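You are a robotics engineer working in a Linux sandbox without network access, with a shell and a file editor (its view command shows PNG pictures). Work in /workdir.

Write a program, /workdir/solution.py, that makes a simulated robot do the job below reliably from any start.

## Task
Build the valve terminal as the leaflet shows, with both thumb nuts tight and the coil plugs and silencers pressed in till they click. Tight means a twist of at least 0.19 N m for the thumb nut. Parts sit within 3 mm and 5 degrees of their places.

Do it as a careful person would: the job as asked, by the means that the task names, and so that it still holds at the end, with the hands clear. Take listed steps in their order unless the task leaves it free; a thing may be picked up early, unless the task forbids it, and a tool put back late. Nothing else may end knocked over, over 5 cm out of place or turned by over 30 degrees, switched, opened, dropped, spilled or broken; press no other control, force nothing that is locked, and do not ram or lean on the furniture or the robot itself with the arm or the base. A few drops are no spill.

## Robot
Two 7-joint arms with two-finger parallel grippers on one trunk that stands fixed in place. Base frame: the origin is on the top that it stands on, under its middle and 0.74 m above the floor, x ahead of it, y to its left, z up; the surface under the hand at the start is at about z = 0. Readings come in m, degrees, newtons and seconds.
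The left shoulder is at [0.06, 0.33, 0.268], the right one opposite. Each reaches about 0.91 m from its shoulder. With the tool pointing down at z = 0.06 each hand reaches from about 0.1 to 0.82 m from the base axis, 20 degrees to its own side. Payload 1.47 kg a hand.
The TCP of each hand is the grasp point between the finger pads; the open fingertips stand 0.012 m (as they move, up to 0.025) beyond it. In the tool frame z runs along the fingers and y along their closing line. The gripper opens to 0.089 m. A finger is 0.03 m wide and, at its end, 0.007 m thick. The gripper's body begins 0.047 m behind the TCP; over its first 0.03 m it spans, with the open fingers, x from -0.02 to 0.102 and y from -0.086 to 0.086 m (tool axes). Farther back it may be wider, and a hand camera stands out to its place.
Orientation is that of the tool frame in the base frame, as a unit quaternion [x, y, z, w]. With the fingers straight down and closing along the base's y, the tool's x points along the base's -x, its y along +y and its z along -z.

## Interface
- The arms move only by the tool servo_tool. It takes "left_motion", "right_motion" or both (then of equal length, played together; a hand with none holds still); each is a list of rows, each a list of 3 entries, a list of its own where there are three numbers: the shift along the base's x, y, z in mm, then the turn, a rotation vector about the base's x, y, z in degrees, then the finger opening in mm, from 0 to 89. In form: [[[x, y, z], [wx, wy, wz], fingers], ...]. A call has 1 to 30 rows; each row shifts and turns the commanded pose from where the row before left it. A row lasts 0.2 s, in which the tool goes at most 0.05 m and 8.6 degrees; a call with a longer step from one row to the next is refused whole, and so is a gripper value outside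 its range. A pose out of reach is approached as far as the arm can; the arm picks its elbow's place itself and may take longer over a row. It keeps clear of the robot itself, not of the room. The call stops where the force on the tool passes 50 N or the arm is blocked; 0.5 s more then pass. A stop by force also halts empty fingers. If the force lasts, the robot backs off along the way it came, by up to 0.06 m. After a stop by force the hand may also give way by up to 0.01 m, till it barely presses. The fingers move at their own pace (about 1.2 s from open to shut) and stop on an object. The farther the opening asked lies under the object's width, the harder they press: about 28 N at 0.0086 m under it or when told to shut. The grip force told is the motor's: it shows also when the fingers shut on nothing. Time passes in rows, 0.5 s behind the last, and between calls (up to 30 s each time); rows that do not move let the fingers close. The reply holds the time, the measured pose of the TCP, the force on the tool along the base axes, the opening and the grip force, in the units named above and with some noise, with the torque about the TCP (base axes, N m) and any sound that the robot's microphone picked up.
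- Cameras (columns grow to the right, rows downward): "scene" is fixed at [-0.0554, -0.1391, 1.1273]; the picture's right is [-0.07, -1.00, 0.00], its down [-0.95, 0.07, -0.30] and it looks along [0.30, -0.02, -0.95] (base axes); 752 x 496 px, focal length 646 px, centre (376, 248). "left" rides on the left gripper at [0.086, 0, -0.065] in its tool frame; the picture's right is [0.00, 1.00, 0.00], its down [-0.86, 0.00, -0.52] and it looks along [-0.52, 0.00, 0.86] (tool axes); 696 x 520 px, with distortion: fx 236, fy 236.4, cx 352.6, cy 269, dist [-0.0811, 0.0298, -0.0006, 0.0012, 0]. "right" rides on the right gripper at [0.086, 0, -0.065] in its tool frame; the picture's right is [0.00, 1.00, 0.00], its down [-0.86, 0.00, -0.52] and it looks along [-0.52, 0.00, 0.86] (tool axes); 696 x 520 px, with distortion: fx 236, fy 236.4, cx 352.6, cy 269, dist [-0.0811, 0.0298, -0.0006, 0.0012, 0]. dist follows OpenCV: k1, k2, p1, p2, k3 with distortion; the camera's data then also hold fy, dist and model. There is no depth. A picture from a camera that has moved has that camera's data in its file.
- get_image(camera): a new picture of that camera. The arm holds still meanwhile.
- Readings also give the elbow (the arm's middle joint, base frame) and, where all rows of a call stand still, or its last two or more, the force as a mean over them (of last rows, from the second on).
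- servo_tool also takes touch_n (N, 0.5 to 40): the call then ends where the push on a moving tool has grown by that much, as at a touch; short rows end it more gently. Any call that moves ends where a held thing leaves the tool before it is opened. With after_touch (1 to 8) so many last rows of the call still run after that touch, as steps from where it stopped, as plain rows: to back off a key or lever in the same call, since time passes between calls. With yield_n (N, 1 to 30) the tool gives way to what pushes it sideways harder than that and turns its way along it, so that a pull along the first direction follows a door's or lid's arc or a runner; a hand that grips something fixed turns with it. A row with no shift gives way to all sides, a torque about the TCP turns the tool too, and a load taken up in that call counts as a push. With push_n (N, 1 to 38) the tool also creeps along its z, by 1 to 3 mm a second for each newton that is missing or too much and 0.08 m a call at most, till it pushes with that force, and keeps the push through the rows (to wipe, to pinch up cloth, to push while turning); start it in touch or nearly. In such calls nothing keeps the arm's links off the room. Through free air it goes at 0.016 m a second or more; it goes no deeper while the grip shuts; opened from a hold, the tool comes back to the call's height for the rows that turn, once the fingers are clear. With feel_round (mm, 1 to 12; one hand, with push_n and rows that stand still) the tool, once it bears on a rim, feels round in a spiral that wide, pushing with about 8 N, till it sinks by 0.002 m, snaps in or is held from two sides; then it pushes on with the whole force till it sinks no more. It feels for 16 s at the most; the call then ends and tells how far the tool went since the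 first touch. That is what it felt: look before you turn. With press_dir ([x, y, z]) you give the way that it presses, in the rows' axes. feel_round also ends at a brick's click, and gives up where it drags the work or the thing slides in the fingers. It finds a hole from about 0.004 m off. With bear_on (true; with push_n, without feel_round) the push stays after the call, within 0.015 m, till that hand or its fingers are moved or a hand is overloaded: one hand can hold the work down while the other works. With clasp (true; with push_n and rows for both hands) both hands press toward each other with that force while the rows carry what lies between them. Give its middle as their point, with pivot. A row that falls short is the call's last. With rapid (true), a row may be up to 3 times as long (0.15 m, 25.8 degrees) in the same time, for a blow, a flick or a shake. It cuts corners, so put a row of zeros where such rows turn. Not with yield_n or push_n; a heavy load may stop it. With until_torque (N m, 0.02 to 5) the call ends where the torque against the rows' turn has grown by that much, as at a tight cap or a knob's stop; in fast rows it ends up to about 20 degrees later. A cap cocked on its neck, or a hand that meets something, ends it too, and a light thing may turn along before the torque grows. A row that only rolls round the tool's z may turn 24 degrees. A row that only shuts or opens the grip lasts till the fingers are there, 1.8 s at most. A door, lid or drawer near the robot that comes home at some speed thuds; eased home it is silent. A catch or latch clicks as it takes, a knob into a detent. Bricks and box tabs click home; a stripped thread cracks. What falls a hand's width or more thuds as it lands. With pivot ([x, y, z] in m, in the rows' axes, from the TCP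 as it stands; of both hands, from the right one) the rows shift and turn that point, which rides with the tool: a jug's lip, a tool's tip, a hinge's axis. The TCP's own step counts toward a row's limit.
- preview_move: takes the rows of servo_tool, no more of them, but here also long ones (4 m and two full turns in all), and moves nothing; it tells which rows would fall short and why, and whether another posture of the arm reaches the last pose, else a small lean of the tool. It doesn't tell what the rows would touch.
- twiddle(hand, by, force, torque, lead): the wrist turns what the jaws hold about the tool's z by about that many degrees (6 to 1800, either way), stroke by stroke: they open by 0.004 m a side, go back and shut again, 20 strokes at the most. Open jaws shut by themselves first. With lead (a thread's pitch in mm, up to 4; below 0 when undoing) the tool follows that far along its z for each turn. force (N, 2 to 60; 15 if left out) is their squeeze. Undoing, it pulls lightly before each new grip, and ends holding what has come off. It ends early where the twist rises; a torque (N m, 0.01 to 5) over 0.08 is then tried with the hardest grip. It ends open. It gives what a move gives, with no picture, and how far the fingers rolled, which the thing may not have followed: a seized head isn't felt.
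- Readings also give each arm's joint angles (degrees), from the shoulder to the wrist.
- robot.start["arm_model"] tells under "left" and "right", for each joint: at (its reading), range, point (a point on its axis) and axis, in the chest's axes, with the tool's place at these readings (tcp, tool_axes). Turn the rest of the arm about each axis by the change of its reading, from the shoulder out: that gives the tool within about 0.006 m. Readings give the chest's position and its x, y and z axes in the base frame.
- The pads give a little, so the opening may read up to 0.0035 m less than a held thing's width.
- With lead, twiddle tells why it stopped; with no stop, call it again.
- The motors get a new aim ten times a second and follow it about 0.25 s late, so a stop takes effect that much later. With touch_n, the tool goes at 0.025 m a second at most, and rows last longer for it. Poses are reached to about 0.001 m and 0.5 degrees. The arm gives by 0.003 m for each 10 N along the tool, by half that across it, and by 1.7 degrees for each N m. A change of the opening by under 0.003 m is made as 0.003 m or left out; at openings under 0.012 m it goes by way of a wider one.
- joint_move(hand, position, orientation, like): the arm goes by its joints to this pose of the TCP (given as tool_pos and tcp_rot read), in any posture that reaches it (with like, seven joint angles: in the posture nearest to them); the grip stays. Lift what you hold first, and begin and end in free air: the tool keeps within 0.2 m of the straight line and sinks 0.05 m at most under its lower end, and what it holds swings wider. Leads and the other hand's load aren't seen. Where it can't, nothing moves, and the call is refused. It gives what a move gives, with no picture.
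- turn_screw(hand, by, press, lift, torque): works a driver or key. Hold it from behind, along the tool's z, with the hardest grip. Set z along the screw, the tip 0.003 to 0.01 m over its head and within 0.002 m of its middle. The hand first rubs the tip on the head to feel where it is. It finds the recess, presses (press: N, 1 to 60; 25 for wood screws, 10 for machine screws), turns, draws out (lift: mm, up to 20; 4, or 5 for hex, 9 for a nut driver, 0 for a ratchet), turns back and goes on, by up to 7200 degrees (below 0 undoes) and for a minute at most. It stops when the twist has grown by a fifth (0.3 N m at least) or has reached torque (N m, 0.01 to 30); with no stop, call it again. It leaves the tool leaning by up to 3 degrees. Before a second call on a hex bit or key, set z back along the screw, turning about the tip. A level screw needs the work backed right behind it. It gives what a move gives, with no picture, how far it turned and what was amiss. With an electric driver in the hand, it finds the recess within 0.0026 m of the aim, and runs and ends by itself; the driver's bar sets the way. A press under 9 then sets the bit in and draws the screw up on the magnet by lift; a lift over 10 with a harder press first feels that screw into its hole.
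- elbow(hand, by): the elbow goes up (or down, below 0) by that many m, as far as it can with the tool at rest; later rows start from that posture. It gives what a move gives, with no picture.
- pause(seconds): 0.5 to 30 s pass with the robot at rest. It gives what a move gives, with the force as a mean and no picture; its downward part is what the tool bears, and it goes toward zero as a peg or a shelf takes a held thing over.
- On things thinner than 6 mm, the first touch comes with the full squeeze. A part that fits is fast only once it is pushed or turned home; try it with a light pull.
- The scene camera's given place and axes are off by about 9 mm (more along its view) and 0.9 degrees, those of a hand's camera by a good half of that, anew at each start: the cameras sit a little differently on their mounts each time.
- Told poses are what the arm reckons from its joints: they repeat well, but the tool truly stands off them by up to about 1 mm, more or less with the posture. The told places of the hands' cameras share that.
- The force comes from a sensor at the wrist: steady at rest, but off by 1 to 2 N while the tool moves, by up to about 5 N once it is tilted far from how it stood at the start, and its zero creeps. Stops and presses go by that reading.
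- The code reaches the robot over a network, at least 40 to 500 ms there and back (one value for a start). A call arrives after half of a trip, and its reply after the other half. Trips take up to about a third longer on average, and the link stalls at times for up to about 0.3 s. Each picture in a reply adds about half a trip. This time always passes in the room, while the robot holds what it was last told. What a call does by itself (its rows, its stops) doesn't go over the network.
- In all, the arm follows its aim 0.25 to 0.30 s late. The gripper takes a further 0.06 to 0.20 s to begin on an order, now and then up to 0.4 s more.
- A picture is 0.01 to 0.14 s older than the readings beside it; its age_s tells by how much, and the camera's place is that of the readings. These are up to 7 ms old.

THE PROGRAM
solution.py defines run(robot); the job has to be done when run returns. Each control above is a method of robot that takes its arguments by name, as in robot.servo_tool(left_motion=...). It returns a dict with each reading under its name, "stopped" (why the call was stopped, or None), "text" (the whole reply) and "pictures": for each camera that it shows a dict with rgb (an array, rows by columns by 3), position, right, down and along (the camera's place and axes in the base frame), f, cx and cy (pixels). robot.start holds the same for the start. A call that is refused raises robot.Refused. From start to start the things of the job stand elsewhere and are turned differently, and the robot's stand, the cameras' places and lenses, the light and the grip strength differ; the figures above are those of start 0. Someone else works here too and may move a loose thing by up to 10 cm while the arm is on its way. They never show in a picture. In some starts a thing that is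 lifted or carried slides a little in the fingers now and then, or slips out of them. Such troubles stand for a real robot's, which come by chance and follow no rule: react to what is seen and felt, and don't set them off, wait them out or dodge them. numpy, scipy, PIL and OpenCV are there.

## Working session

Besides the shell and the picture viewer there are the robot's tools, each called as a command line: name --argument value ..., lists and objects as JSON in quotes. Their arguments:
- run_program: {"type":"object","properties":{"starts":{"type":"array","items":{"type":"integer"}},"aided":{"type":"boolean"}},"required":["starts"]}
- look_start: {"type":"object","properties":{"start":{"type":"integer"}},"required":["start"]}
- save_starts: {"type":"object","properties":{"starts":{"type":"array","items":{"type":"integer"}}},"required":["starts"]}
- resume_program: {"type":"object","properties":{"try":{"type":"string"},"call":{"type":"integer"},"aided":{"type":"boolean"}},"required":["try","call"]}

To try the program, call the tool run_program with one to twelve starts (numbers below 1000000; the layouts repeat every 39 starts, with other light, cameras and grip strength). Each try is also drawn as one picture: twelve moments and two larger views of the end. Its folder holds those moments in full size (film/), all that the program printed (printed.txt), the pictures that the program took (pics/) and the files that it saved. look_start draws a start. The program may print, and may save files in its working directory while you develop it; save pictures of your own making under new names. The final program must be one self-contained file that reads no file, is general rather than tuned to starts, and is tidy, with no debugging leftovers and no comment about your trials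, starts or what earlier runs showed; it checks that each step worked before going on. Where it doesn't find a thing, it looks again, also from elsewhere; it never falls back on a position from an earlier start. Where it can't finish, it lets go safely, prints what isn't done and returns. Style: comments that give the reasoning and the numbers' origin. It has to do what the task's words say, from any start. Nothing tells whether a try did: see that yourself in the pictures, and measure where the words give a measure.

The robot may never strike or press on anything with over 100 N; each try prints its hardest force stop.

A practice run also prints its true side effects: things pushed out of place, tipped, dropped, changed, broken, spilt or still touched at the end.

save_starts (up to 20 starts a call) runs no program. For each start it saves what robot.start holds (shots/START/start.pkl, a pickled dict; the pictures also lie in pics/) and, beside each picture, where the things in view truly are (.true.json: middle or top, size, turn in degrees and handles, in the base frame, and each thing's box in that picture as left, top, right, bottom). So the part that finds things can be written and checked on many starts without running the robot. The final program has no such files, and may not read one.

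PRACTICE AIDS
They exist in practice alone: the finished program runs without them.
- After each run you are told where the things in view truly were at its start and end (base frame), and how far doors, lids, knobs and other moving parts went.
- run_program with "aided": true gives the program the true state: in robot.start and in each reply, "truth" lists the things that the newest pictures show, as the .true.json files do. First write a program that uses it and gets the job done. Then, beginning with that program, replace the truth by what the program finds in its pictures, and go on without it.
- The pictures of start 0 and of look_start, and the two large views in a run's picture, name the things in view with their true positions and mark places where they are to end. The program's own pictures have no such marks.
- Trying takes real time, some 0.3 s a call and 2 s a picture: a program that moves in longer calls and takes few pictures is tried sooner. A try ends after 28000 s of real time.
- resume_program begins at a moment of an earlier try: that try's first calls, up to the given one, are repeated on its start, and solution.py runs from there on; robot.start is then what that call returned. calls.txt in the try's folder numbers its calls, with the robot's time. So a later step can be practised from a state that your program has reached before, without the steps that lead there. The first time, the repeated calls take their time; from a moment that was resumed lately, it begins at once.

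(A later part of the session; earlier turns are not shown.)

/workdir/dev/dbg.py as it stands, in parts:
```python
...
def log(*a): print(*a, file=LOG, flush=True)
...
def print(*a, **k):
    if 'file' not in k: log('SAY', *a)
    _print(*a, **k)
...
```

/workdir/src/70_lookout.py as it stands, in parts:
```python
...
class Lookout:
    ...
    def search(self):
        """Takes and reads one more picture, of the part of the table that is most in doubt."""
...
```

```bash
cd /workdir && grep -vE "^  #" runs/026_start3/log.txt | cut -c1-230 | tail -70
```

```text
   manifold [-0.43 -1.34  0.13  0.1   0.04 -0.04]
SEAT blanking block in station 4 False from [ 0.23  0.34  8.9   0.05 -0.07  0.25] to [ 0.33 -3.36  7.2  -0.41 -0.07  0.02]
SAY fitting the blanking block in station 4: the blanking block does not go in
   measure 0.69 [-0.01  0.07 -0.22 -0.01  0.    0.  ] truth [(' block', array([ 0.9,  0.1, -0.5]), -45.0, 180)]
   obs 15 things 0.6s  +blank(399,68,15|135 s1.3 t2.9)
   obs 15 things 0.3s  
AGAIN fitting the blanking block in station 4 988s
PICK blanking block [399.  68.  15.] right fits cost 0 1 17 real 1501
   obs 15 things 0.6s  +blank(400,69,15|135 s1.2 t2.8)
   low 0.96 [ 0.03 -0.35  0.3 ] truth []
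   hold vs plan [ 0.08  0.   -0.09  0.   -0.11  0.  ]
   measure 0.71 [-0.01  0.03 -0.74  0.   -0.   -0.  ] truth [(' block', array([ 0.7, -0.6, -0.7]), 90.0, 180)]
   manifold [0.35 0.82 0.56 0.04 0.02 0.  ]
   measure 0.67 [-0.   -0.19 -0.13 -0.   -0.    0.  ] truth [(' block', array([ 0.1, -0.2, -1.2]), 90.0, 180)]
   manifold [0.09 0.72 0.5  0.02 0.02 0.06]
SEAT blanking block in station 4 False from [ 0.05 -0.13  9.07 -0.13 -0.02  0.15] to [-1.05 -4.43  7.67  0.33 -0.13 -0.19]
   measure 0.71 [-0.    0.02 -0.03 -0.    0.    0.01] truth [(' block', array([ 0.6,  0. , -1.7]), 90.0, 179)]
   manifold [0.06 0.86 0.62 0.03 0.04 0.02]
SEAT blanking block in station 4 False from [-0.94 -0.35  7.48 -0.49  0.07  0.42] to [-1.04 -3.45  7.38 -0.03 -0.27  0.19]
   measure 0.66 [-0.    0.04 -0.02 -0.    0.    0.01] truth [(' block', array([ 0.4,  0. , -1.1]), 90.0, 179)]
   manifold [0.21 0.72 0.66 0.01 0.03 0.02]
SEAT blanking block in station 4 False from [-1.08 -1.08  7.76 -0.35  0.54  0.18] to [-2.08 -4.48  7.46 -0.12  0.08 -0.05]
SAY fitting the blanking block in station 4: the blanking block does not go in
   measure 0.62 [-0.   -0.15 -0.16 -0.   -0.    0.  ] truth [(' block', array([ 0.8, -0.4, -1.3]), 90.0, 180)]
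   obs 15 things 1.0s  +blank(403,30,15|-90 s1.2 t2.9)
   obs 15 things 0.2s  
AGAIN fitting the blanking block in station 4 1112s
PICK blanking block [403.  30.  15.] right fits cost 0 0 16 real 1698
   obs 15 things 1.0s  +blank(402,30,15|-90 s1.1 t2.8)
   low 0.99 [-0.   -0.08  0.27] truth [(' block', array([-1.4, -0.2, -0.3]), 90.0, 180)]
   hold vs plan [0.49 0.   0.09 0.   0.09 0.  ]
   measure 0.84 [ 0.   -0.    0.04  0.   -0.    0.  ] truth [(' block', array([-1.6, -0.8, -0.4]), 90.0, 180)]
   manifold [0.55 0.69 0.79 0.08 0.   0.05]
   measure 0.77 [ 0.   -0.01 -0.01  0.   -0.    0.  ] truth [(' block', array([-1.1, -0.2,  0.1]), 90.0, 180)]
   manifold [0.15 0.92 0.3  0.   0.01 0.05]
SEAT blanking block in station 4 False from [-0.43  0.1   8.74 -0.12 -0.03 -0.08] to [-1.33 -2.7   6.74  0.11 -0.26  0.15]
   measure 0.77 [ 0.   -0.    0.02  0.   -0.    0.  ] truth [(' block', array([-0.7, -0.6, -0.6]), 90.0, 180)]
   manifold [0.09 0.7  0.47 0.01 0.03 0.04]
SEAT blanking block in station 4 False from [-1.29 -1.48  7.65 -0.02  0.17 -0.19] to [-1.49 -5.18  6.75  0.1  -0.06 -0.07]
   measure 0.78 [ 0.   -0.01 -0.01 -0.   -0.    0.  ] truth [(' block', array([-1. , -0.3, -0.8]), 90.0, 180)]
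   manifold [0.32 0.94 0.5  0.02 0.03 0.04]
SEAT blanking block in station 4 False from [-0.92 -0.53  7.63 -0.02  0.17 -0.18] to [-1.42 -4.03  6.73  0.09  0.28 -0.18]
SAY fitting the blanking block in station 4: the blanking block does not go in
   measure 0.85 [ 0.   -0.03 -0.17 -0.   -0.   -0.  ] truth [(' block', array([-0.5,  0.2, -0.3]), -45.0, 180)]
   obs 15 things 0.6s  +blank(402,71,15|135 s1.3 t2.9)
   obs 15 things 0.2s  
AGAIN fitting the blanking block in station 4 1220s
PICK blanking block [402.  71.  15.] right fits cost 0 0 17 real 1871
   obs 15 things 0.6s  +blank(402,71,15|135 s1.1 t2.9)
   low 0.97 [ 0.2  -0.05  0.41] truth [(' block', array([-0.5,  0.1, -0.4]), -45.0, 180)]
   hold vs plan [ 0.13  0.   -0.59  0.   -0.14  0.  ]
   measure 0.74 [-0.01 -0.02 -0.56  0.   -0.   -0.  ] truth [(' block', array([-0.1, -0.8, -0.7]), 90.0, 180)]
   manifold [0.26 0.87 0.68 0.05 0.01 0.03]
   measure 0.69 [-0.   -0.13 -0.17  0.   -0.   -0.  ] truth [(' block', array([ 0.8, -0.5, -1.6]), 90.0, 180)]
   manifold [0.23 0.91 0.57 0.02 0.06 0.08]
SEAT blanking block in station 4 False from [-0.38  0.29  8.85 -0.14 -0.2  -0.21] to [-1.88 -4.21  7.35 -0.02 -0.2   0.02]
   measure 0.69 [-0.    0.02 -0.01  0.    0.    0.01] truth [(' block', array([ 0.6,  0.3, -1.7]), 90.0, 179)]
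   manifold [0.16 0.82 0.71 0.03 0.04 0.03]
SEAT blanking block in station 4 False from [-0.09  0.19  7.82  0.08  0.28  0.06] to [-0.79 -4.11  7.32  0.42 -0.07 -0.17]
   measure 0.73 [-0.   -0.03 -0.03 -0.    0.    0.01] truth [(' block', array([ 0.3,  0. , -1.2]), 90.0, 179)]
   manifold [0.2  0.48 0.53 0.01 0.01 0.05]
SEAT blanking block in station 4 False from [-1.   -1.01  7.75 -0.35  0.31  0.38] to [-0.8  -3.51  7.55 -0.24 -0.15  0.15]
SAY fitting the blanking block in station 4: the blanking block does not go in
   measure 0.64 [-0.   -0.03 -0.16 -0.   -0.    0.01] truth [(' block', array([ 0.6, -0.6, -1.3]), 90.0, 180)]
   obs 15 things 1.0s  +blank(402,30,15|-90 s1.2 t2.8)
   obs 15 things 0.2s  
AGAIN fitting the blanking block in station 4 1328s
SAY Stopped: fitting the blanking block in station 4 does not succeed. Not done: fitting the blanking block in station 4, fitting the clamp bar, fitting the left thumb nut, fitting the right thumb nut, tightening the right thumb n
   obs 15 things 0.2s  
SAY real 2022 cpu 218 sim 1339 calls 664 pics 127 fitted 4
```

```bash
cd /workdir && export OMP_NUM_THREADS=1 && grep -nE "STUDY|FORCED|PIC .* by (visit|look_again)|PICK blank" runs/026_start3/log.txt | cut -c1-260 | sed -n '18,90p'
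```

```text
137:  #94 PIC 023_l by visit
138:STUDY white valve [354. 388.  25.] 3 views -> (array([354.9, 387.4,  14.3]), 'up', array([-0.98, -0.17, -0.03]), 'yaw -88') 4s truth [(' valve', array([-0.9,  0.6, -3.3]), 176.0, 90)]
150:  #103 PIC 024_r by look_again
168:  #116 PIC 026_r by look_again
193:  #134 PIC 030_r by visit
196:  #137 PIC 031_r by visit
198:  #139 PIC 032_r by visit
199:STUDY white valve [401.  74.  60.] 3 views -> (array([395.5,  50.3,  10.9]), 'up', array([-1., -0., -0.]), 'yaw 95') 4s truth [(' valve', array([-0.5, -0.3,  0.1]), 74.0, 90)]
210:  #149 PIC 033_l by look_again
246:  #178 PIC 037_r by look_again
289:  #209 PIC 042_l by look_again
326:  #234 PIC 047_l by look_again
356:  #257 PIC 051_l by look_again
374:  #269 PIC 054_l by visit
377:  #272 PIC 055_l by visit
381:  #276 PIC 056_l by visit
382:STUDY white valve [422. 380.  62.] 3 views -> (array([422.3, 379. ,  29.6]), 'up', array([0., 0., 1.]), 'yaw -101') 3s truth [(' valve', array([-0.3,  1. ,  0.4]), -101.0, 0)]
389:  #280 PIC 057_l by look_again
426:  #305 PIC 062_l by look_again
458:PICK blanking block [207. 402.  15.] left STAGE to [401.  10.   0.] cost 24 10 12 real 965
463:  #330 PIC 067_l by look_again
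481:  #342 PIC 070_l by visit
483:  #344 PIC 071_l by visit
485:  #346 PIC 072_l by visit
486:STUDY blanking block [196. 396.  33.] 3 views -> (array([196.9, 396.4,  15. ]), 'up', array([-0.,  0.,  1.]), 'yaw 179') 2s truth [(' block', array([ 0.1, -0.4, -0. ]), -1.0, 180)]
489:PICK blanking block [197. 396.  15.] left STAGE to [420. 390.   0.] cost 20 15 11 real 1009
494:  #351 PIC 073_l by look_again
510:FORCED DROP blanking block [430. 400. 103.]
525:  #375 PIC 076_r by visit
529:  #379 PIC 077_r by visit
533:  #383 PIC 078_r by visit
534:STUDY blanking block [303. 247.  23.] 3 views -> None 2s truth []
546:  #392 PIC 079_l by visit
549:  #395 PIC 080_l by visit
553:  #399 PIC 081_l by visit
554:STUDY blanking block [413. 385.  33.] 3 views -> (array([412.3, 383.4,  15. ]), 'up', array([-0.,  0.,  1.]), 'yaw 136') 2s truth [(' block', array([-0.3,  0.6,  0. ]), -44.0, 180)]
557:PICK blanking block [412. 383.  15.] left fits cost 0 2 18 real 1135
560:  #402 PIC 082_l by look_again
629:PICK blanking block [400. 108.  15.] left fits cost 0 0 16 real 1322
631:  #453 PIC 091_l by look_again
700:PICK blanking block [399.  68.  15.] right fits cost 0 1 17 real 1501
710:  #512 PIC 100_r by look_again
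777:PICK blanking block [403.  30.  15.] right fits cost 0 0 16 real 1698
779:  #561 PIC 109_r by look_again
846:PICK blanking block [402.  71.  15.] right fits cost 0 0 17 real 1871
848:  #610 PIC 118_r by look_again
```

View /workdir/v/o1.png

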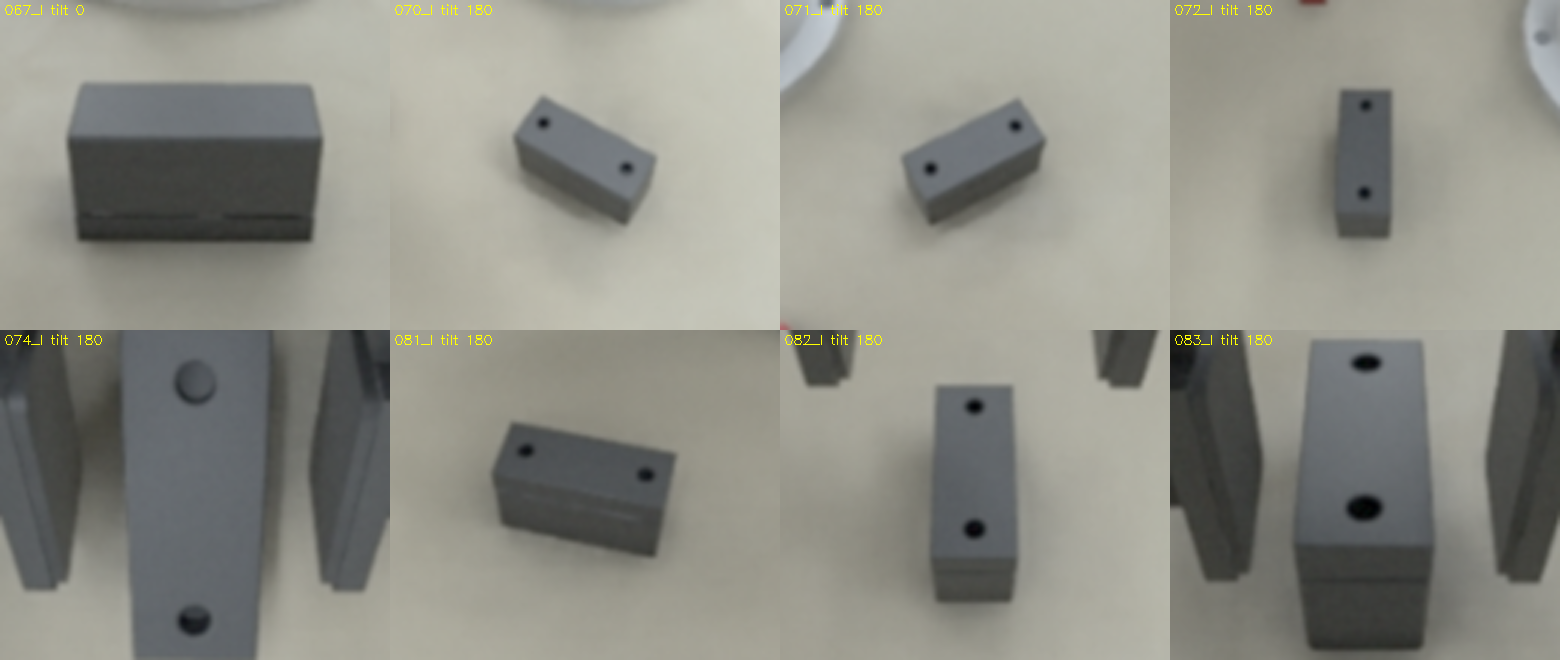

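```bash
cd /workdir && cp -r src /tmp/src_026 && cat dev/ed.py && cat dev/simplan.py && grep -h REFUSED runs/02[56]*/log.txt | cut -c1-260 | head -30
```

```text
def sub(f, old, new):
    f='/workdir/src/'+f if '/' not in f else f
    s=open(f).read(); assert s.count(old)==1,(f,old[:80],s.count(old)); open(f,'w').write(s.replace(old,new))
def between(f, a, b, new):
    f='/workdir/src/'+f if '/' not in f else f
    s=open(f).read(); i=s.index(a); j=s.index(b,i+1) if b else len(s); open(f,'w').write(s[:i]+new+s[j:])
from core import *
KN={'blanking block':BLANK,'clamp bar':CLAMP,'thumb nut':THUMB,'coil plug':COIL_PLUG,'silencer':MUFFLER,'silencer holder':STAND}
def layout(s,rng):
    rig=Rig(Fake(load(f'/workdir/shots/{s}/start.pkl'))); b=Bench(rig); lo=Lookout(b)
    f=f'/workdir/shots/{s}/M.pkl'
    if os.path.exists(f): b.manifold=load(f)
    else:
        runs=sorted(glob.glob(f'/workdir/runs/*_start{s}/cal.pkl'))
        if runs: b.manifold=load(runs[-1])[0]
        else:
            for a in rig.arms: lo.sight(a,a.view_of(rig.robot.start))
        pickle.dump(b.manifold,open(f,'wb'))
    T={}
    for g in glob.glob(f'/workdir/shots/{s}/pics/*.true.json'):
        for t in json.load(open(g))['things']: T[t['name'],tuple(t['centre'])]=t
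    b.fixtures=[(b.manifold,x) for x in SURROUNDINGS]; vs=list(rng.permutation(4)); tent=None
    for t in T.values():
        c=1000*np.array(t['centre']); n=t['name']; P=shift(c[0],c[1],0)@turn(t['yaw']*Z)
        if n=='leaflet': tent=P; continue
        k=KN.get(n) or (WHITE,BLUE)[vs.pop()%2]
        if k is COIL_PLUG: P=P@turn(90*Z)
        P0=P
        for _ in range(50):
            if k is MUFFLER: P=P0@turn(rng.uniform(0,360)*Z)
            P=P@k.rests[0]; m=apply(P,k.shape.middle); P=shift(*((c-m)*(1,1,0)))@P
            if k is not MUFFLER or free(b,Thing(k,P),P): break
        b.things.append(Thing(k,P))
    if tent is None: tent=b.manifold@shift(0,265,0)
    b.fixtures+=leaflet(tent,6)
    for a in rig.arms: a.choose_parking(b.space(a,parked=True)); a.joints=a.parking
    return rig,b
def free(b,t,P,margin=0.5):
    body=[(np.eye(4),s) for a in b.rig.arms for s in TRUNK+a.chain.column]
    return Obstacles(b.solids(t)+body).clearance(carry(P,t.kind.spheres))>margin
def disturb(b,t,rng,fall,radius=100):
    for _ in range(100):
        r=rng.integers(len(t.kind.rests)) if fall else 0
        d=radius*np.sqrt(rng.random())*spoke(rng.uniform(0,7))
        P=shift(*(t.middle*(1,1,0)+d))@turn(rng.uniform(0,360)*Z)@t.kind.rests[r]
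        if free(b,t,P) and abs(apply(inverse(b.manifold),P[:3,3])[1])<360: t.pose=P; return r
STAT=[]
def way(sp,a,g,spheres,leeways):
    for l in leeways:
        v=sp.route(a,g,spheres,np.zeros((0,7)),l)
        if v: return v,l
    raise Setback('no way')
def drive(b,m,check):
    if not check: return True
    a=m.arm; o=b.rig.other(a); o.joints=o.parking
    try:
        way(b.space(a),a.joints,m.pick.joints,hand_spheres(m.pick.opening),(np.inf,))
        th=check; load_=carry(inverse(m.grasp.tool),th.kind.spheres); t0=time.time()
        v,l=way(b.space(a,th),m.pick.joints,m.place.joints,np.vstack([hand_spheres(m.grasp.width),load_]),(70,150,np.inf))
        v=[m.pick.joints]+v; line=np.vstack([np.linspace(p,q,20) for p,q in zip(v,v[1:])]); P=a.chain.tool_poses(line)[:,:3,3]
        STAT.append((th.kind.name,l,P[:,2].max(),length(np.diff(P,axis=0)).sum(),time.time()-t0,len(v),m.pick.joints,m.place.joints))
    except Setback: return False
    a.joints=m.place.joints; return True
def job(s,seed,mode,verbose=False,routes=True):
    rng=np.random.default_rng(seed); rig,b=layout(s,rng); out=[]; J=Job(rig.robot); J.bench=b; J.rig=rig; early=[]
    J.lookout.inspect=lambda t: False
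    def shift_(t,m):
        if m: early.append((t.kind.name,'put')); t.pose=m.place.pose; return True
        d=b.plan_drag(t); early.append((t.kind.name,'drag %s lean %.0f'%(d.way.round(),np.degrees(np.arccos(-d.access.pose[2,2]))) if d else 'none'))
        if d: t.pose=shift(*d.way)@t.pose
        return bool(d)
    J.shift=shift_; t0=time.time()
    for _ in range(8*(not mode)):
        if J.make_room(None): break
    if early: print(s,'early',early,'%.0fs'%(time.time()-t0),flush=True)
    for step in STEPS:
        goal=b.manifold@step.place; things=sorted(b.loose(step.kind),key=lambda t:length(t.middle-goal[:3,3]))
        if not things: continue
        r=0
        if mode: things=things[:1]; r=disturb(b,things[0],rng,mode=='fall')
        p0=things[0].middle; t0=time.time(); moves=[]; ok=False
        for n in range(5):
            t,m=choose(b,things,goal)
            if m is None:
                t=things[0]; d=b.plan_drag(t)
                if not d: break
                d.arm.joints=d.arm.parking; b.rig.other(d.arm).joints=b.rig.other(d.arm).parking
                try: way(b.space(d.arm),d.arm.joints,d.access.joints,hand_spheres(0),(np.inf,))
                except Setback: moves.append('noroute-drag'); b.barred.append((d.arm.side,d.access.pose)); continue
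                t.pose=shift(*d.way)@t.pose; moves.append('drag %s %s lean %.0f c%.0f'%(d.arm.side[0],d.way.round(),np.degrees(np.arccos(-d.access.pose[2,2])),d.access.cost)); continue
            if not drive(b,m,routes and t):
                moves.append('noroute'); b.barred.append((m.arm.side,m.pick.pose@m.grasp.tool)); continue
            moves.append('%s%s%s %.0f+%.0f+%.0f'%(m.arm.side[0],'F' if m.pick.joints[5]<0 else '','' if m.fits else '>',m.grasp.cost,m.pick.cost,m.place.cost))
            if m.fits: ok=True; break
            t.pose=m.place.pose; things=[t]
        t=t or things[0]; t.pose,t.fitted=goal,True; b.barred.clear()
        out.append((s,step.kind.name,r,ok,moves,time.time()-t0,p0))
        if verbose or not ok or len(moves)>2 or 'drag' in str(moves) or time.time()-t0>25: print(s,seed,step.name,'rest',r,p0.round(),apply(inverse(b.manifold),p0).round(),ok,moves,'%.1fs'%(time.time()-t0),flush=True)
    return out
def choose(b,things,goal):
    plans=[(t,b.plan(t,goal,(0,))) for t in things]
    plans=sorted(((t,m) for t,m in plans if m and move_cost(m)<AWKWARD),key=lambda p:move_cost(p[1]))
    for t,m in itertools.chain(plans,((t,b.plan(t,goal)) for t in things)):
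        if m: return t,m
    return None,None
if __name__=='__main__':
    mode=sys.argv[1] if sys.argv[1]!='-' else None; R=[]
    for s in eval(sys.argv[2]): R+=job(s,int(sys.argv[3])+s,mode,len(sys.argv)>4)
    import collections
    print('n',len(R),'fail',sum(not r[3] for r in R),'moves',collections.Counter(len(r[4]) for r in R),'flipped',sum('F' in m for r in R for m in r[4]),'noroute',sum(m=='noroute' for r in R for m in r[4]),'time %.1f max %.1f'%(np.mean([r[5] for r in R]),max(r[5] for r in R)))
    pickle.dump(R,open('/tmp/R_%s_%s.pkl'%(mode,sys.argv[2].replace(' ','')),'wb'))
    print('leeways',collections.Counter(x[1] for x in STAT),'height pct',np.percentile([x[2] for x in STAT],[50,90,97,100]),'len',np.percentile([x[3] for x in STAT],[50,90,97,100]),'time',np.percentile([x[4] for x in STAT],[50,90,97,100]))
    for x in STAT:
        if x[1]>150: print(x[0],x[1],round(x[2]),round(x[3]),'%.0fs'%x[4],x[6].round(),x[7].round())
   REFUSED joint_move it found no way there; nothing moved [ -47.   26.   78.  147.  -23.  105. -127.]
   REFUSED joint_move it found no way there; nothing moved [ -50.   51.   91.  150.  -34.  103. -146.]
   REFUSED joint_move it found no way there; nothing moved [ -60.   35.  100.  146.  -24.  113. -144.]
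   REFUSED joint_move it found no way there; nothing moved [ -50.   51.   91.  150.  -34.  103. -146.]
   REFUSED joint_move it found no way there; nothing moved [ 32. -20.  37. 141.  23. 128.  98.]
   REFUSED joint_move it found no way there; nothing moved [-23. -24.  69. 165.  -6.  78. 151.]
   REFUSED joint_move it found no way there; nothing moved [-23. -24.  69. 165.  -6.  78. 151.]
   REFUSED joint_move it found no way there; nothing moved [-23. -24.  69. 165.  -6.  78. 151.]
   REFUSED joint_move it found no way there; nothing moved [-23. -24.  69. 165.  -6.  78. 151.]
   REFUSED joint_move it found no way there; nothing moved [-13. -75.  52. 171.  50.  81. 144.]
   REFUSED joint_move it found no way there; nothing moved [-13. -75.  52. 171.  50.  81. 144.]
   REFUSED joint_move it found no way there; nothing moved [-13. -75.  52. 171.  50.  81. 144.]
   REFUSED joint_move it found no way there; nothing moved [-13. -75.  52. 171.  50.  81. 144.]
   REFUSED joint_move it found no way there; nothing moved [-12. -79.  53. 171.  52.  84. 115.]
   REFUSED joint_move it found no way there; nothing moved [-12. -79.  53. 171.  52.  84. 115.]
   REFUSED joint_move it found no way there; nothing moved [142. -85.  29. 127. -28.  86.  36.]
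   REFUSED joint_move it found no way there; nothing moved [ 64. -53.  -5. 104.  -5. 122. -68.]
   REFUSED joint_move it found no way there; nothing moved [ 105.  -68.   -5.  117.   -1.  104. -108.]
   REFUSED joint_move it found no way there; nothing moved [-11. -26.  63. 170. -20.  68. 146.]
   REFUSED joint_move it found no way there; nothing moved [-11. -26.  63. 170. -20.  68. 146.]
   REFUSED joint_move it found no way there; nothing moved [-11. -26.  63. 170. -20.  68. 146.]
   REFUSED joint_move it found no way there; nothing moved [-11. -26.  63. 170. -20.  68. 146.]
   REFUSED joint_move it found no way there; nothing moved [  97.  -83.   42.  109.  -26.  105. -142.]
   REFUSED joint_move it found no way there; nothing moved [-17. -90.  28. 173.  28.  96. -74.]
   REFUSED joint_move it found no way there; nothing moved [-25. -80.  19. 153.  19. 105. -77.]
   REFUSED joint_move it found no way there; nothing moved [-17. -90.  28. 173.  28.  96. -74.]
   REFUSED joint_move it found no way there; nothing moved [-25. -80.  19. 153.  19. 105. -77.]
   REFUSED joint_move it found no way there; nothing moved [161. -59. -19. 130.  36.  71.  28.]
   REFUSED joint_move it found no way there; nothing moved [159. -90.  28. 173.  28.  96.  12.]
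   REFUSED joint_move it found no way there; nothing moved [159. -90.  28. 173.  28.  96.  12.]
```

```bash
cd /workdir && export OMP_NUM_THREADS=1 && cat > dev/t53.py <<'E'
import re,glob,numpy as np
ok=[];no=[]
for f in glob.glob('runs/02[3-6]*/log.txt'):
    for l in open(f):
        m=re.search(r' joint [lr] .* q \[([^\]]*)\]',l)
        if m: ok.append(list(map(float,m.group(1).split())))
        m=re.search(r'REFUSED joint_move.*\[([^\]]*)\]',l)
        if m: no.append(tuple(map(float,m.group(1).split())))
ok=np.array(ok); no=np.array(list(set(no)))
print(len(ok),len(no))
for lo in range(140,180,5): print('elbow',lo,((ok[:,3]>=lo)&(ok[:,3]<lo+5)).sum(),((no[:,3]>=lo)&(no[:,3]<lo+5)).sum())
for lo in range(50,95,5): print('shoulder',-lo,((-ok[:,1]>=lo)&(-ok[:,1]<lo+5)).sum(),((-no[:,1]>=lo)&(-no[:,1]<lo+5)).sum())
print(ok[(ok[:,3]>=160)]); print(ok[ok[:,1]<-68])
E
python dev/t53.py
```

```text
7566 30
elbow 140 408 2
elbow 145 401 3
elbow 150 306 6
elbow 155 253 0
elbow 160 238 3
elbow 165 177 1
elbow 170 53 7
elbow 175 0 0
shoulder -50 235 1
shoulder -55 174 1
shoulder -60 131 0
shoulder -65 61 2
shoulder -70 53 0
shoulder -75 19 4
shoulder -80 12 4
shoulder -85 4 1
shoulder -90 2 3
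[[  46.  -61.   42. ...   40.   67.  141.]
 [  23.  -38.   -3. ...   -2.   49. -157.]
 [   4.  -34.   -4. ...   -2.   51. -122.]
 ...
 [ -32.  -60.    0. ...    0.   73.   -2.]
 [ -20.  -20.    6. ...   53.   64.   40.]
 [  21.  -33.    1. ...    1.   52.   22.]]
[[  32.  -74.  -56.  169.  -54.   80.  -30.]
 [ 114.  -75.  -20.  147.   -7.  106.   -1.]
 [ 154.  -72.  -16.  122.    3.  106.  -74.]
 [ 100.  -72.    3.  142.    2.   84. -105.]
 [-150.  -78.   -3.  162.    9.   62.  138.]
 [-138.  -69.    0.  169.    0.   80.  132.]
 [ 163.  -70.  -34.  121.  -15.  116.  -81.]
 [-141.  -70.   -2.  172.   -2.   78.   39.]
 [-142.  -70.    0.  161.    0.   89.  128.]
 [-142.  -72.   -1.  170.   -1.   83.  128.]
 [ -34.  -82.  -10.  171.  -10.   90.   54.]
 [  91.  -71.    2.  173.    2.   78.   31.]
 [  48.  -69.   15.  144.  -31.   76. -104.]
 [  85.  -76.   19.  145.  -24.   74. -111.]
 [ 122.  -84.   23.  147.  -18.   71. -118.]
 [ 159.  -91.   26.  148.  -11.   68. -125.]
 [ 141.  -69.   13.  156.   -5.   66. -136.]
 [-131.  -80.   19.  173.   19.   86.  -69.]
 [  67.  -74.    3.   69.    0.   62.  -41.]
 [   8.  -75.  -12.  173.  -12.   82.  -23.]
 [ 100.  -79.   12.  141.   11.   91. -139.]
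 [ 135.  -89.   14.  146.   13.   91. -168.]
 [ 130.  -71.    7.  156.    7.   79. -156.]
 [ -36.  -70.    0.  166.    0.   83.   54.]
 [  42.  -75.   37.  164.   41.   93.   98.]
 [ 130.  -69.  -43.  160.  -44.  100. -132.]
 [ 146.  -90.  -53.  173.  -53.   94. -160.]
 [ 141.  -77.  -53.  161.  -39.   95. -128.]
 [ 110.  -71.  -25.  164.  -19.   87.  -39.]
 [  51.  -72.   15.  127.   32.   99.   80.]
 [ -25.  -76.   33.  174.  -55.  -35.   44.]
 [  32.  -74.  -56.  169.  -54.   80.  -30.]
 [-156.  -72.  -38.  166.  -36.   83.   76.]
 [-146.  -75.  -18.  147.  -34.   94.   83.]
 [-156.  -72.  -37.  166.  -36.   83.   75.]
 [-156.  -72.  -38.  166.  -36.   83.   76.]
 [ -98.  -71.    5.  172.    5.   79.  -38.]
 [-156.  -72.  -37.  166.  -35.   83.   76.]
 [-103.  -73.    6.  173.    6.   80.   48.]
 [-146.  -74.  -10.  151.  -16.   84.    6.]
 [-156.  -72.  -37.  166.  -36.   83.   76.]
 [  91.  -71.    2.  173.    2.   79.   31.]
 [-156.  -72.  -37.  166.  -35.   83.   75.]
 [-150.  -69.  -27.  148.  -25.   97.   76.]
 [  75.  -70.   -2.  142.  -31.   65.  -42.]
 [  18.  -70.    6.  131. -120.  -74.   28.]
 [  85.  -80.   17.  119. -144.  -46.   53.]
 [ 117.  -71.   14.  157.    5.   48. -124.]
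 [-156.  -72.  -37.  166.  -36.   83.   76.]
 [  77.  -72.    2.  106.    1.   48.  -14.]
 [ 116.  -84.    3.  104.    1.   38.  -18.]
 [  78.  -71.   18.   66.   52.   83. -140.]
 [  66.  -80.   19.   36.   73.   85. -137.]
 [-156.  -72.  -38.  166.  -36.   83.   76.]
 [  24.  -69.    0.  169.    0.   80.   54.]
 [-129.  -76.  -32.  147.  -34.  105.  -51.]
 [-156. -100.  -46.  164.  -50.  110.  -78.]
 [-129.  -76.  -32.  146.  -34.  106.  -51.]
 [  68.  -79.  -52.  172.  -51.   84. -149.]
 [ -18.  -73.   35.  153.   33.   96.  145.]
 [ -26.  -71.   41.  159.   40.   91.  132.]
 [ -21.  -76.   42.  162.   42.   91.  123.]
 [  26.  -72.   -2.  162.   -2.   87.   13.]
 [  53.  -74.  -26.  167.  -26.   84.  -47.]
 [  80.  -76.  -52.  172.  -50.   81. -106.]
 [ 152.  -72.  -16.  122.    4.  106.  -12.]
 [ 136.  -76.    2.  171.    2.   85.  -43.]
 [ 106.  -73.    8.  173.    8.   80.   47.]
 [   4.  -73.    1.  170.    1.   84.  124.]
 [ -20.  -89.   44.  173.   44.   94.  -45.]
 [ -34.  -73.   22.  139.   23.  111.  -48.]
 [ 152.  -72.  -16.  122.    4.  106.  -13.]
 [ 145.  -73.  -16.  118.   41.   82.  -94.]
 [ 123.  -72.    1.  104.  -42.   86. -117.]
 [-163.  -70.  -16.  171.  -15.   78.   44.]
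 [ 140.  -72.    4.  130.  -11.   95.  155.]
 [  31.  -83.   11.  161.   18.   62.  -55.]
 [  37.  -88.   13.  157.   33.   78.  -89.]
 [  76.  -86.    6.  157.   22.   78.  -98.]
 [ 114.  -83.   -1.  156.   11.   77. -108.]
 [ 151.  -80.   -9.  156.    1.   76. -118.]
 [ 152.  -72.  -16.  122.    4.  106.  -12.]
 [ 140.  -71.   16.  135.   17.  115.    3.]
 [ 149.  -81.   22.  154.   23.  106.    7.]
 [ 145.  -72.   45.  152.   33.  104.   14.]
 [ 150.  -76.   48.  162.   35.   99.   16.]
 [ 146.  -78.   28.  148.    1.   86.   24.]
 [ 143.  -78.    7.  134.  -34.   71.   34.]
 [ 153.  -84.   17.  154.   -5.   85.   25.]
 [ 159.  -72.   40.  164.   -2.   83.   17.]
 [ 106.  -73.    9.  173.    8.   80.   47.]
 [ 157.  -73.   26.  131.   -8.   66.   20.]
 [ -35.  -69.   -7.  159.   -6.   90.  -38.]
 [ -38.  -71.   -8.  172.   -7.   79.  -39.]
 [  95.  -70.  -18.  151.   12.   89. -131.]
 [ 129.  -80.    8.  120.  -15.   36. -135.]
 [  92.  -73.    7.  122.  -13.   41. -104.]
 [-129.  -79.   17.  173.   17.   85.  -67.]]
```

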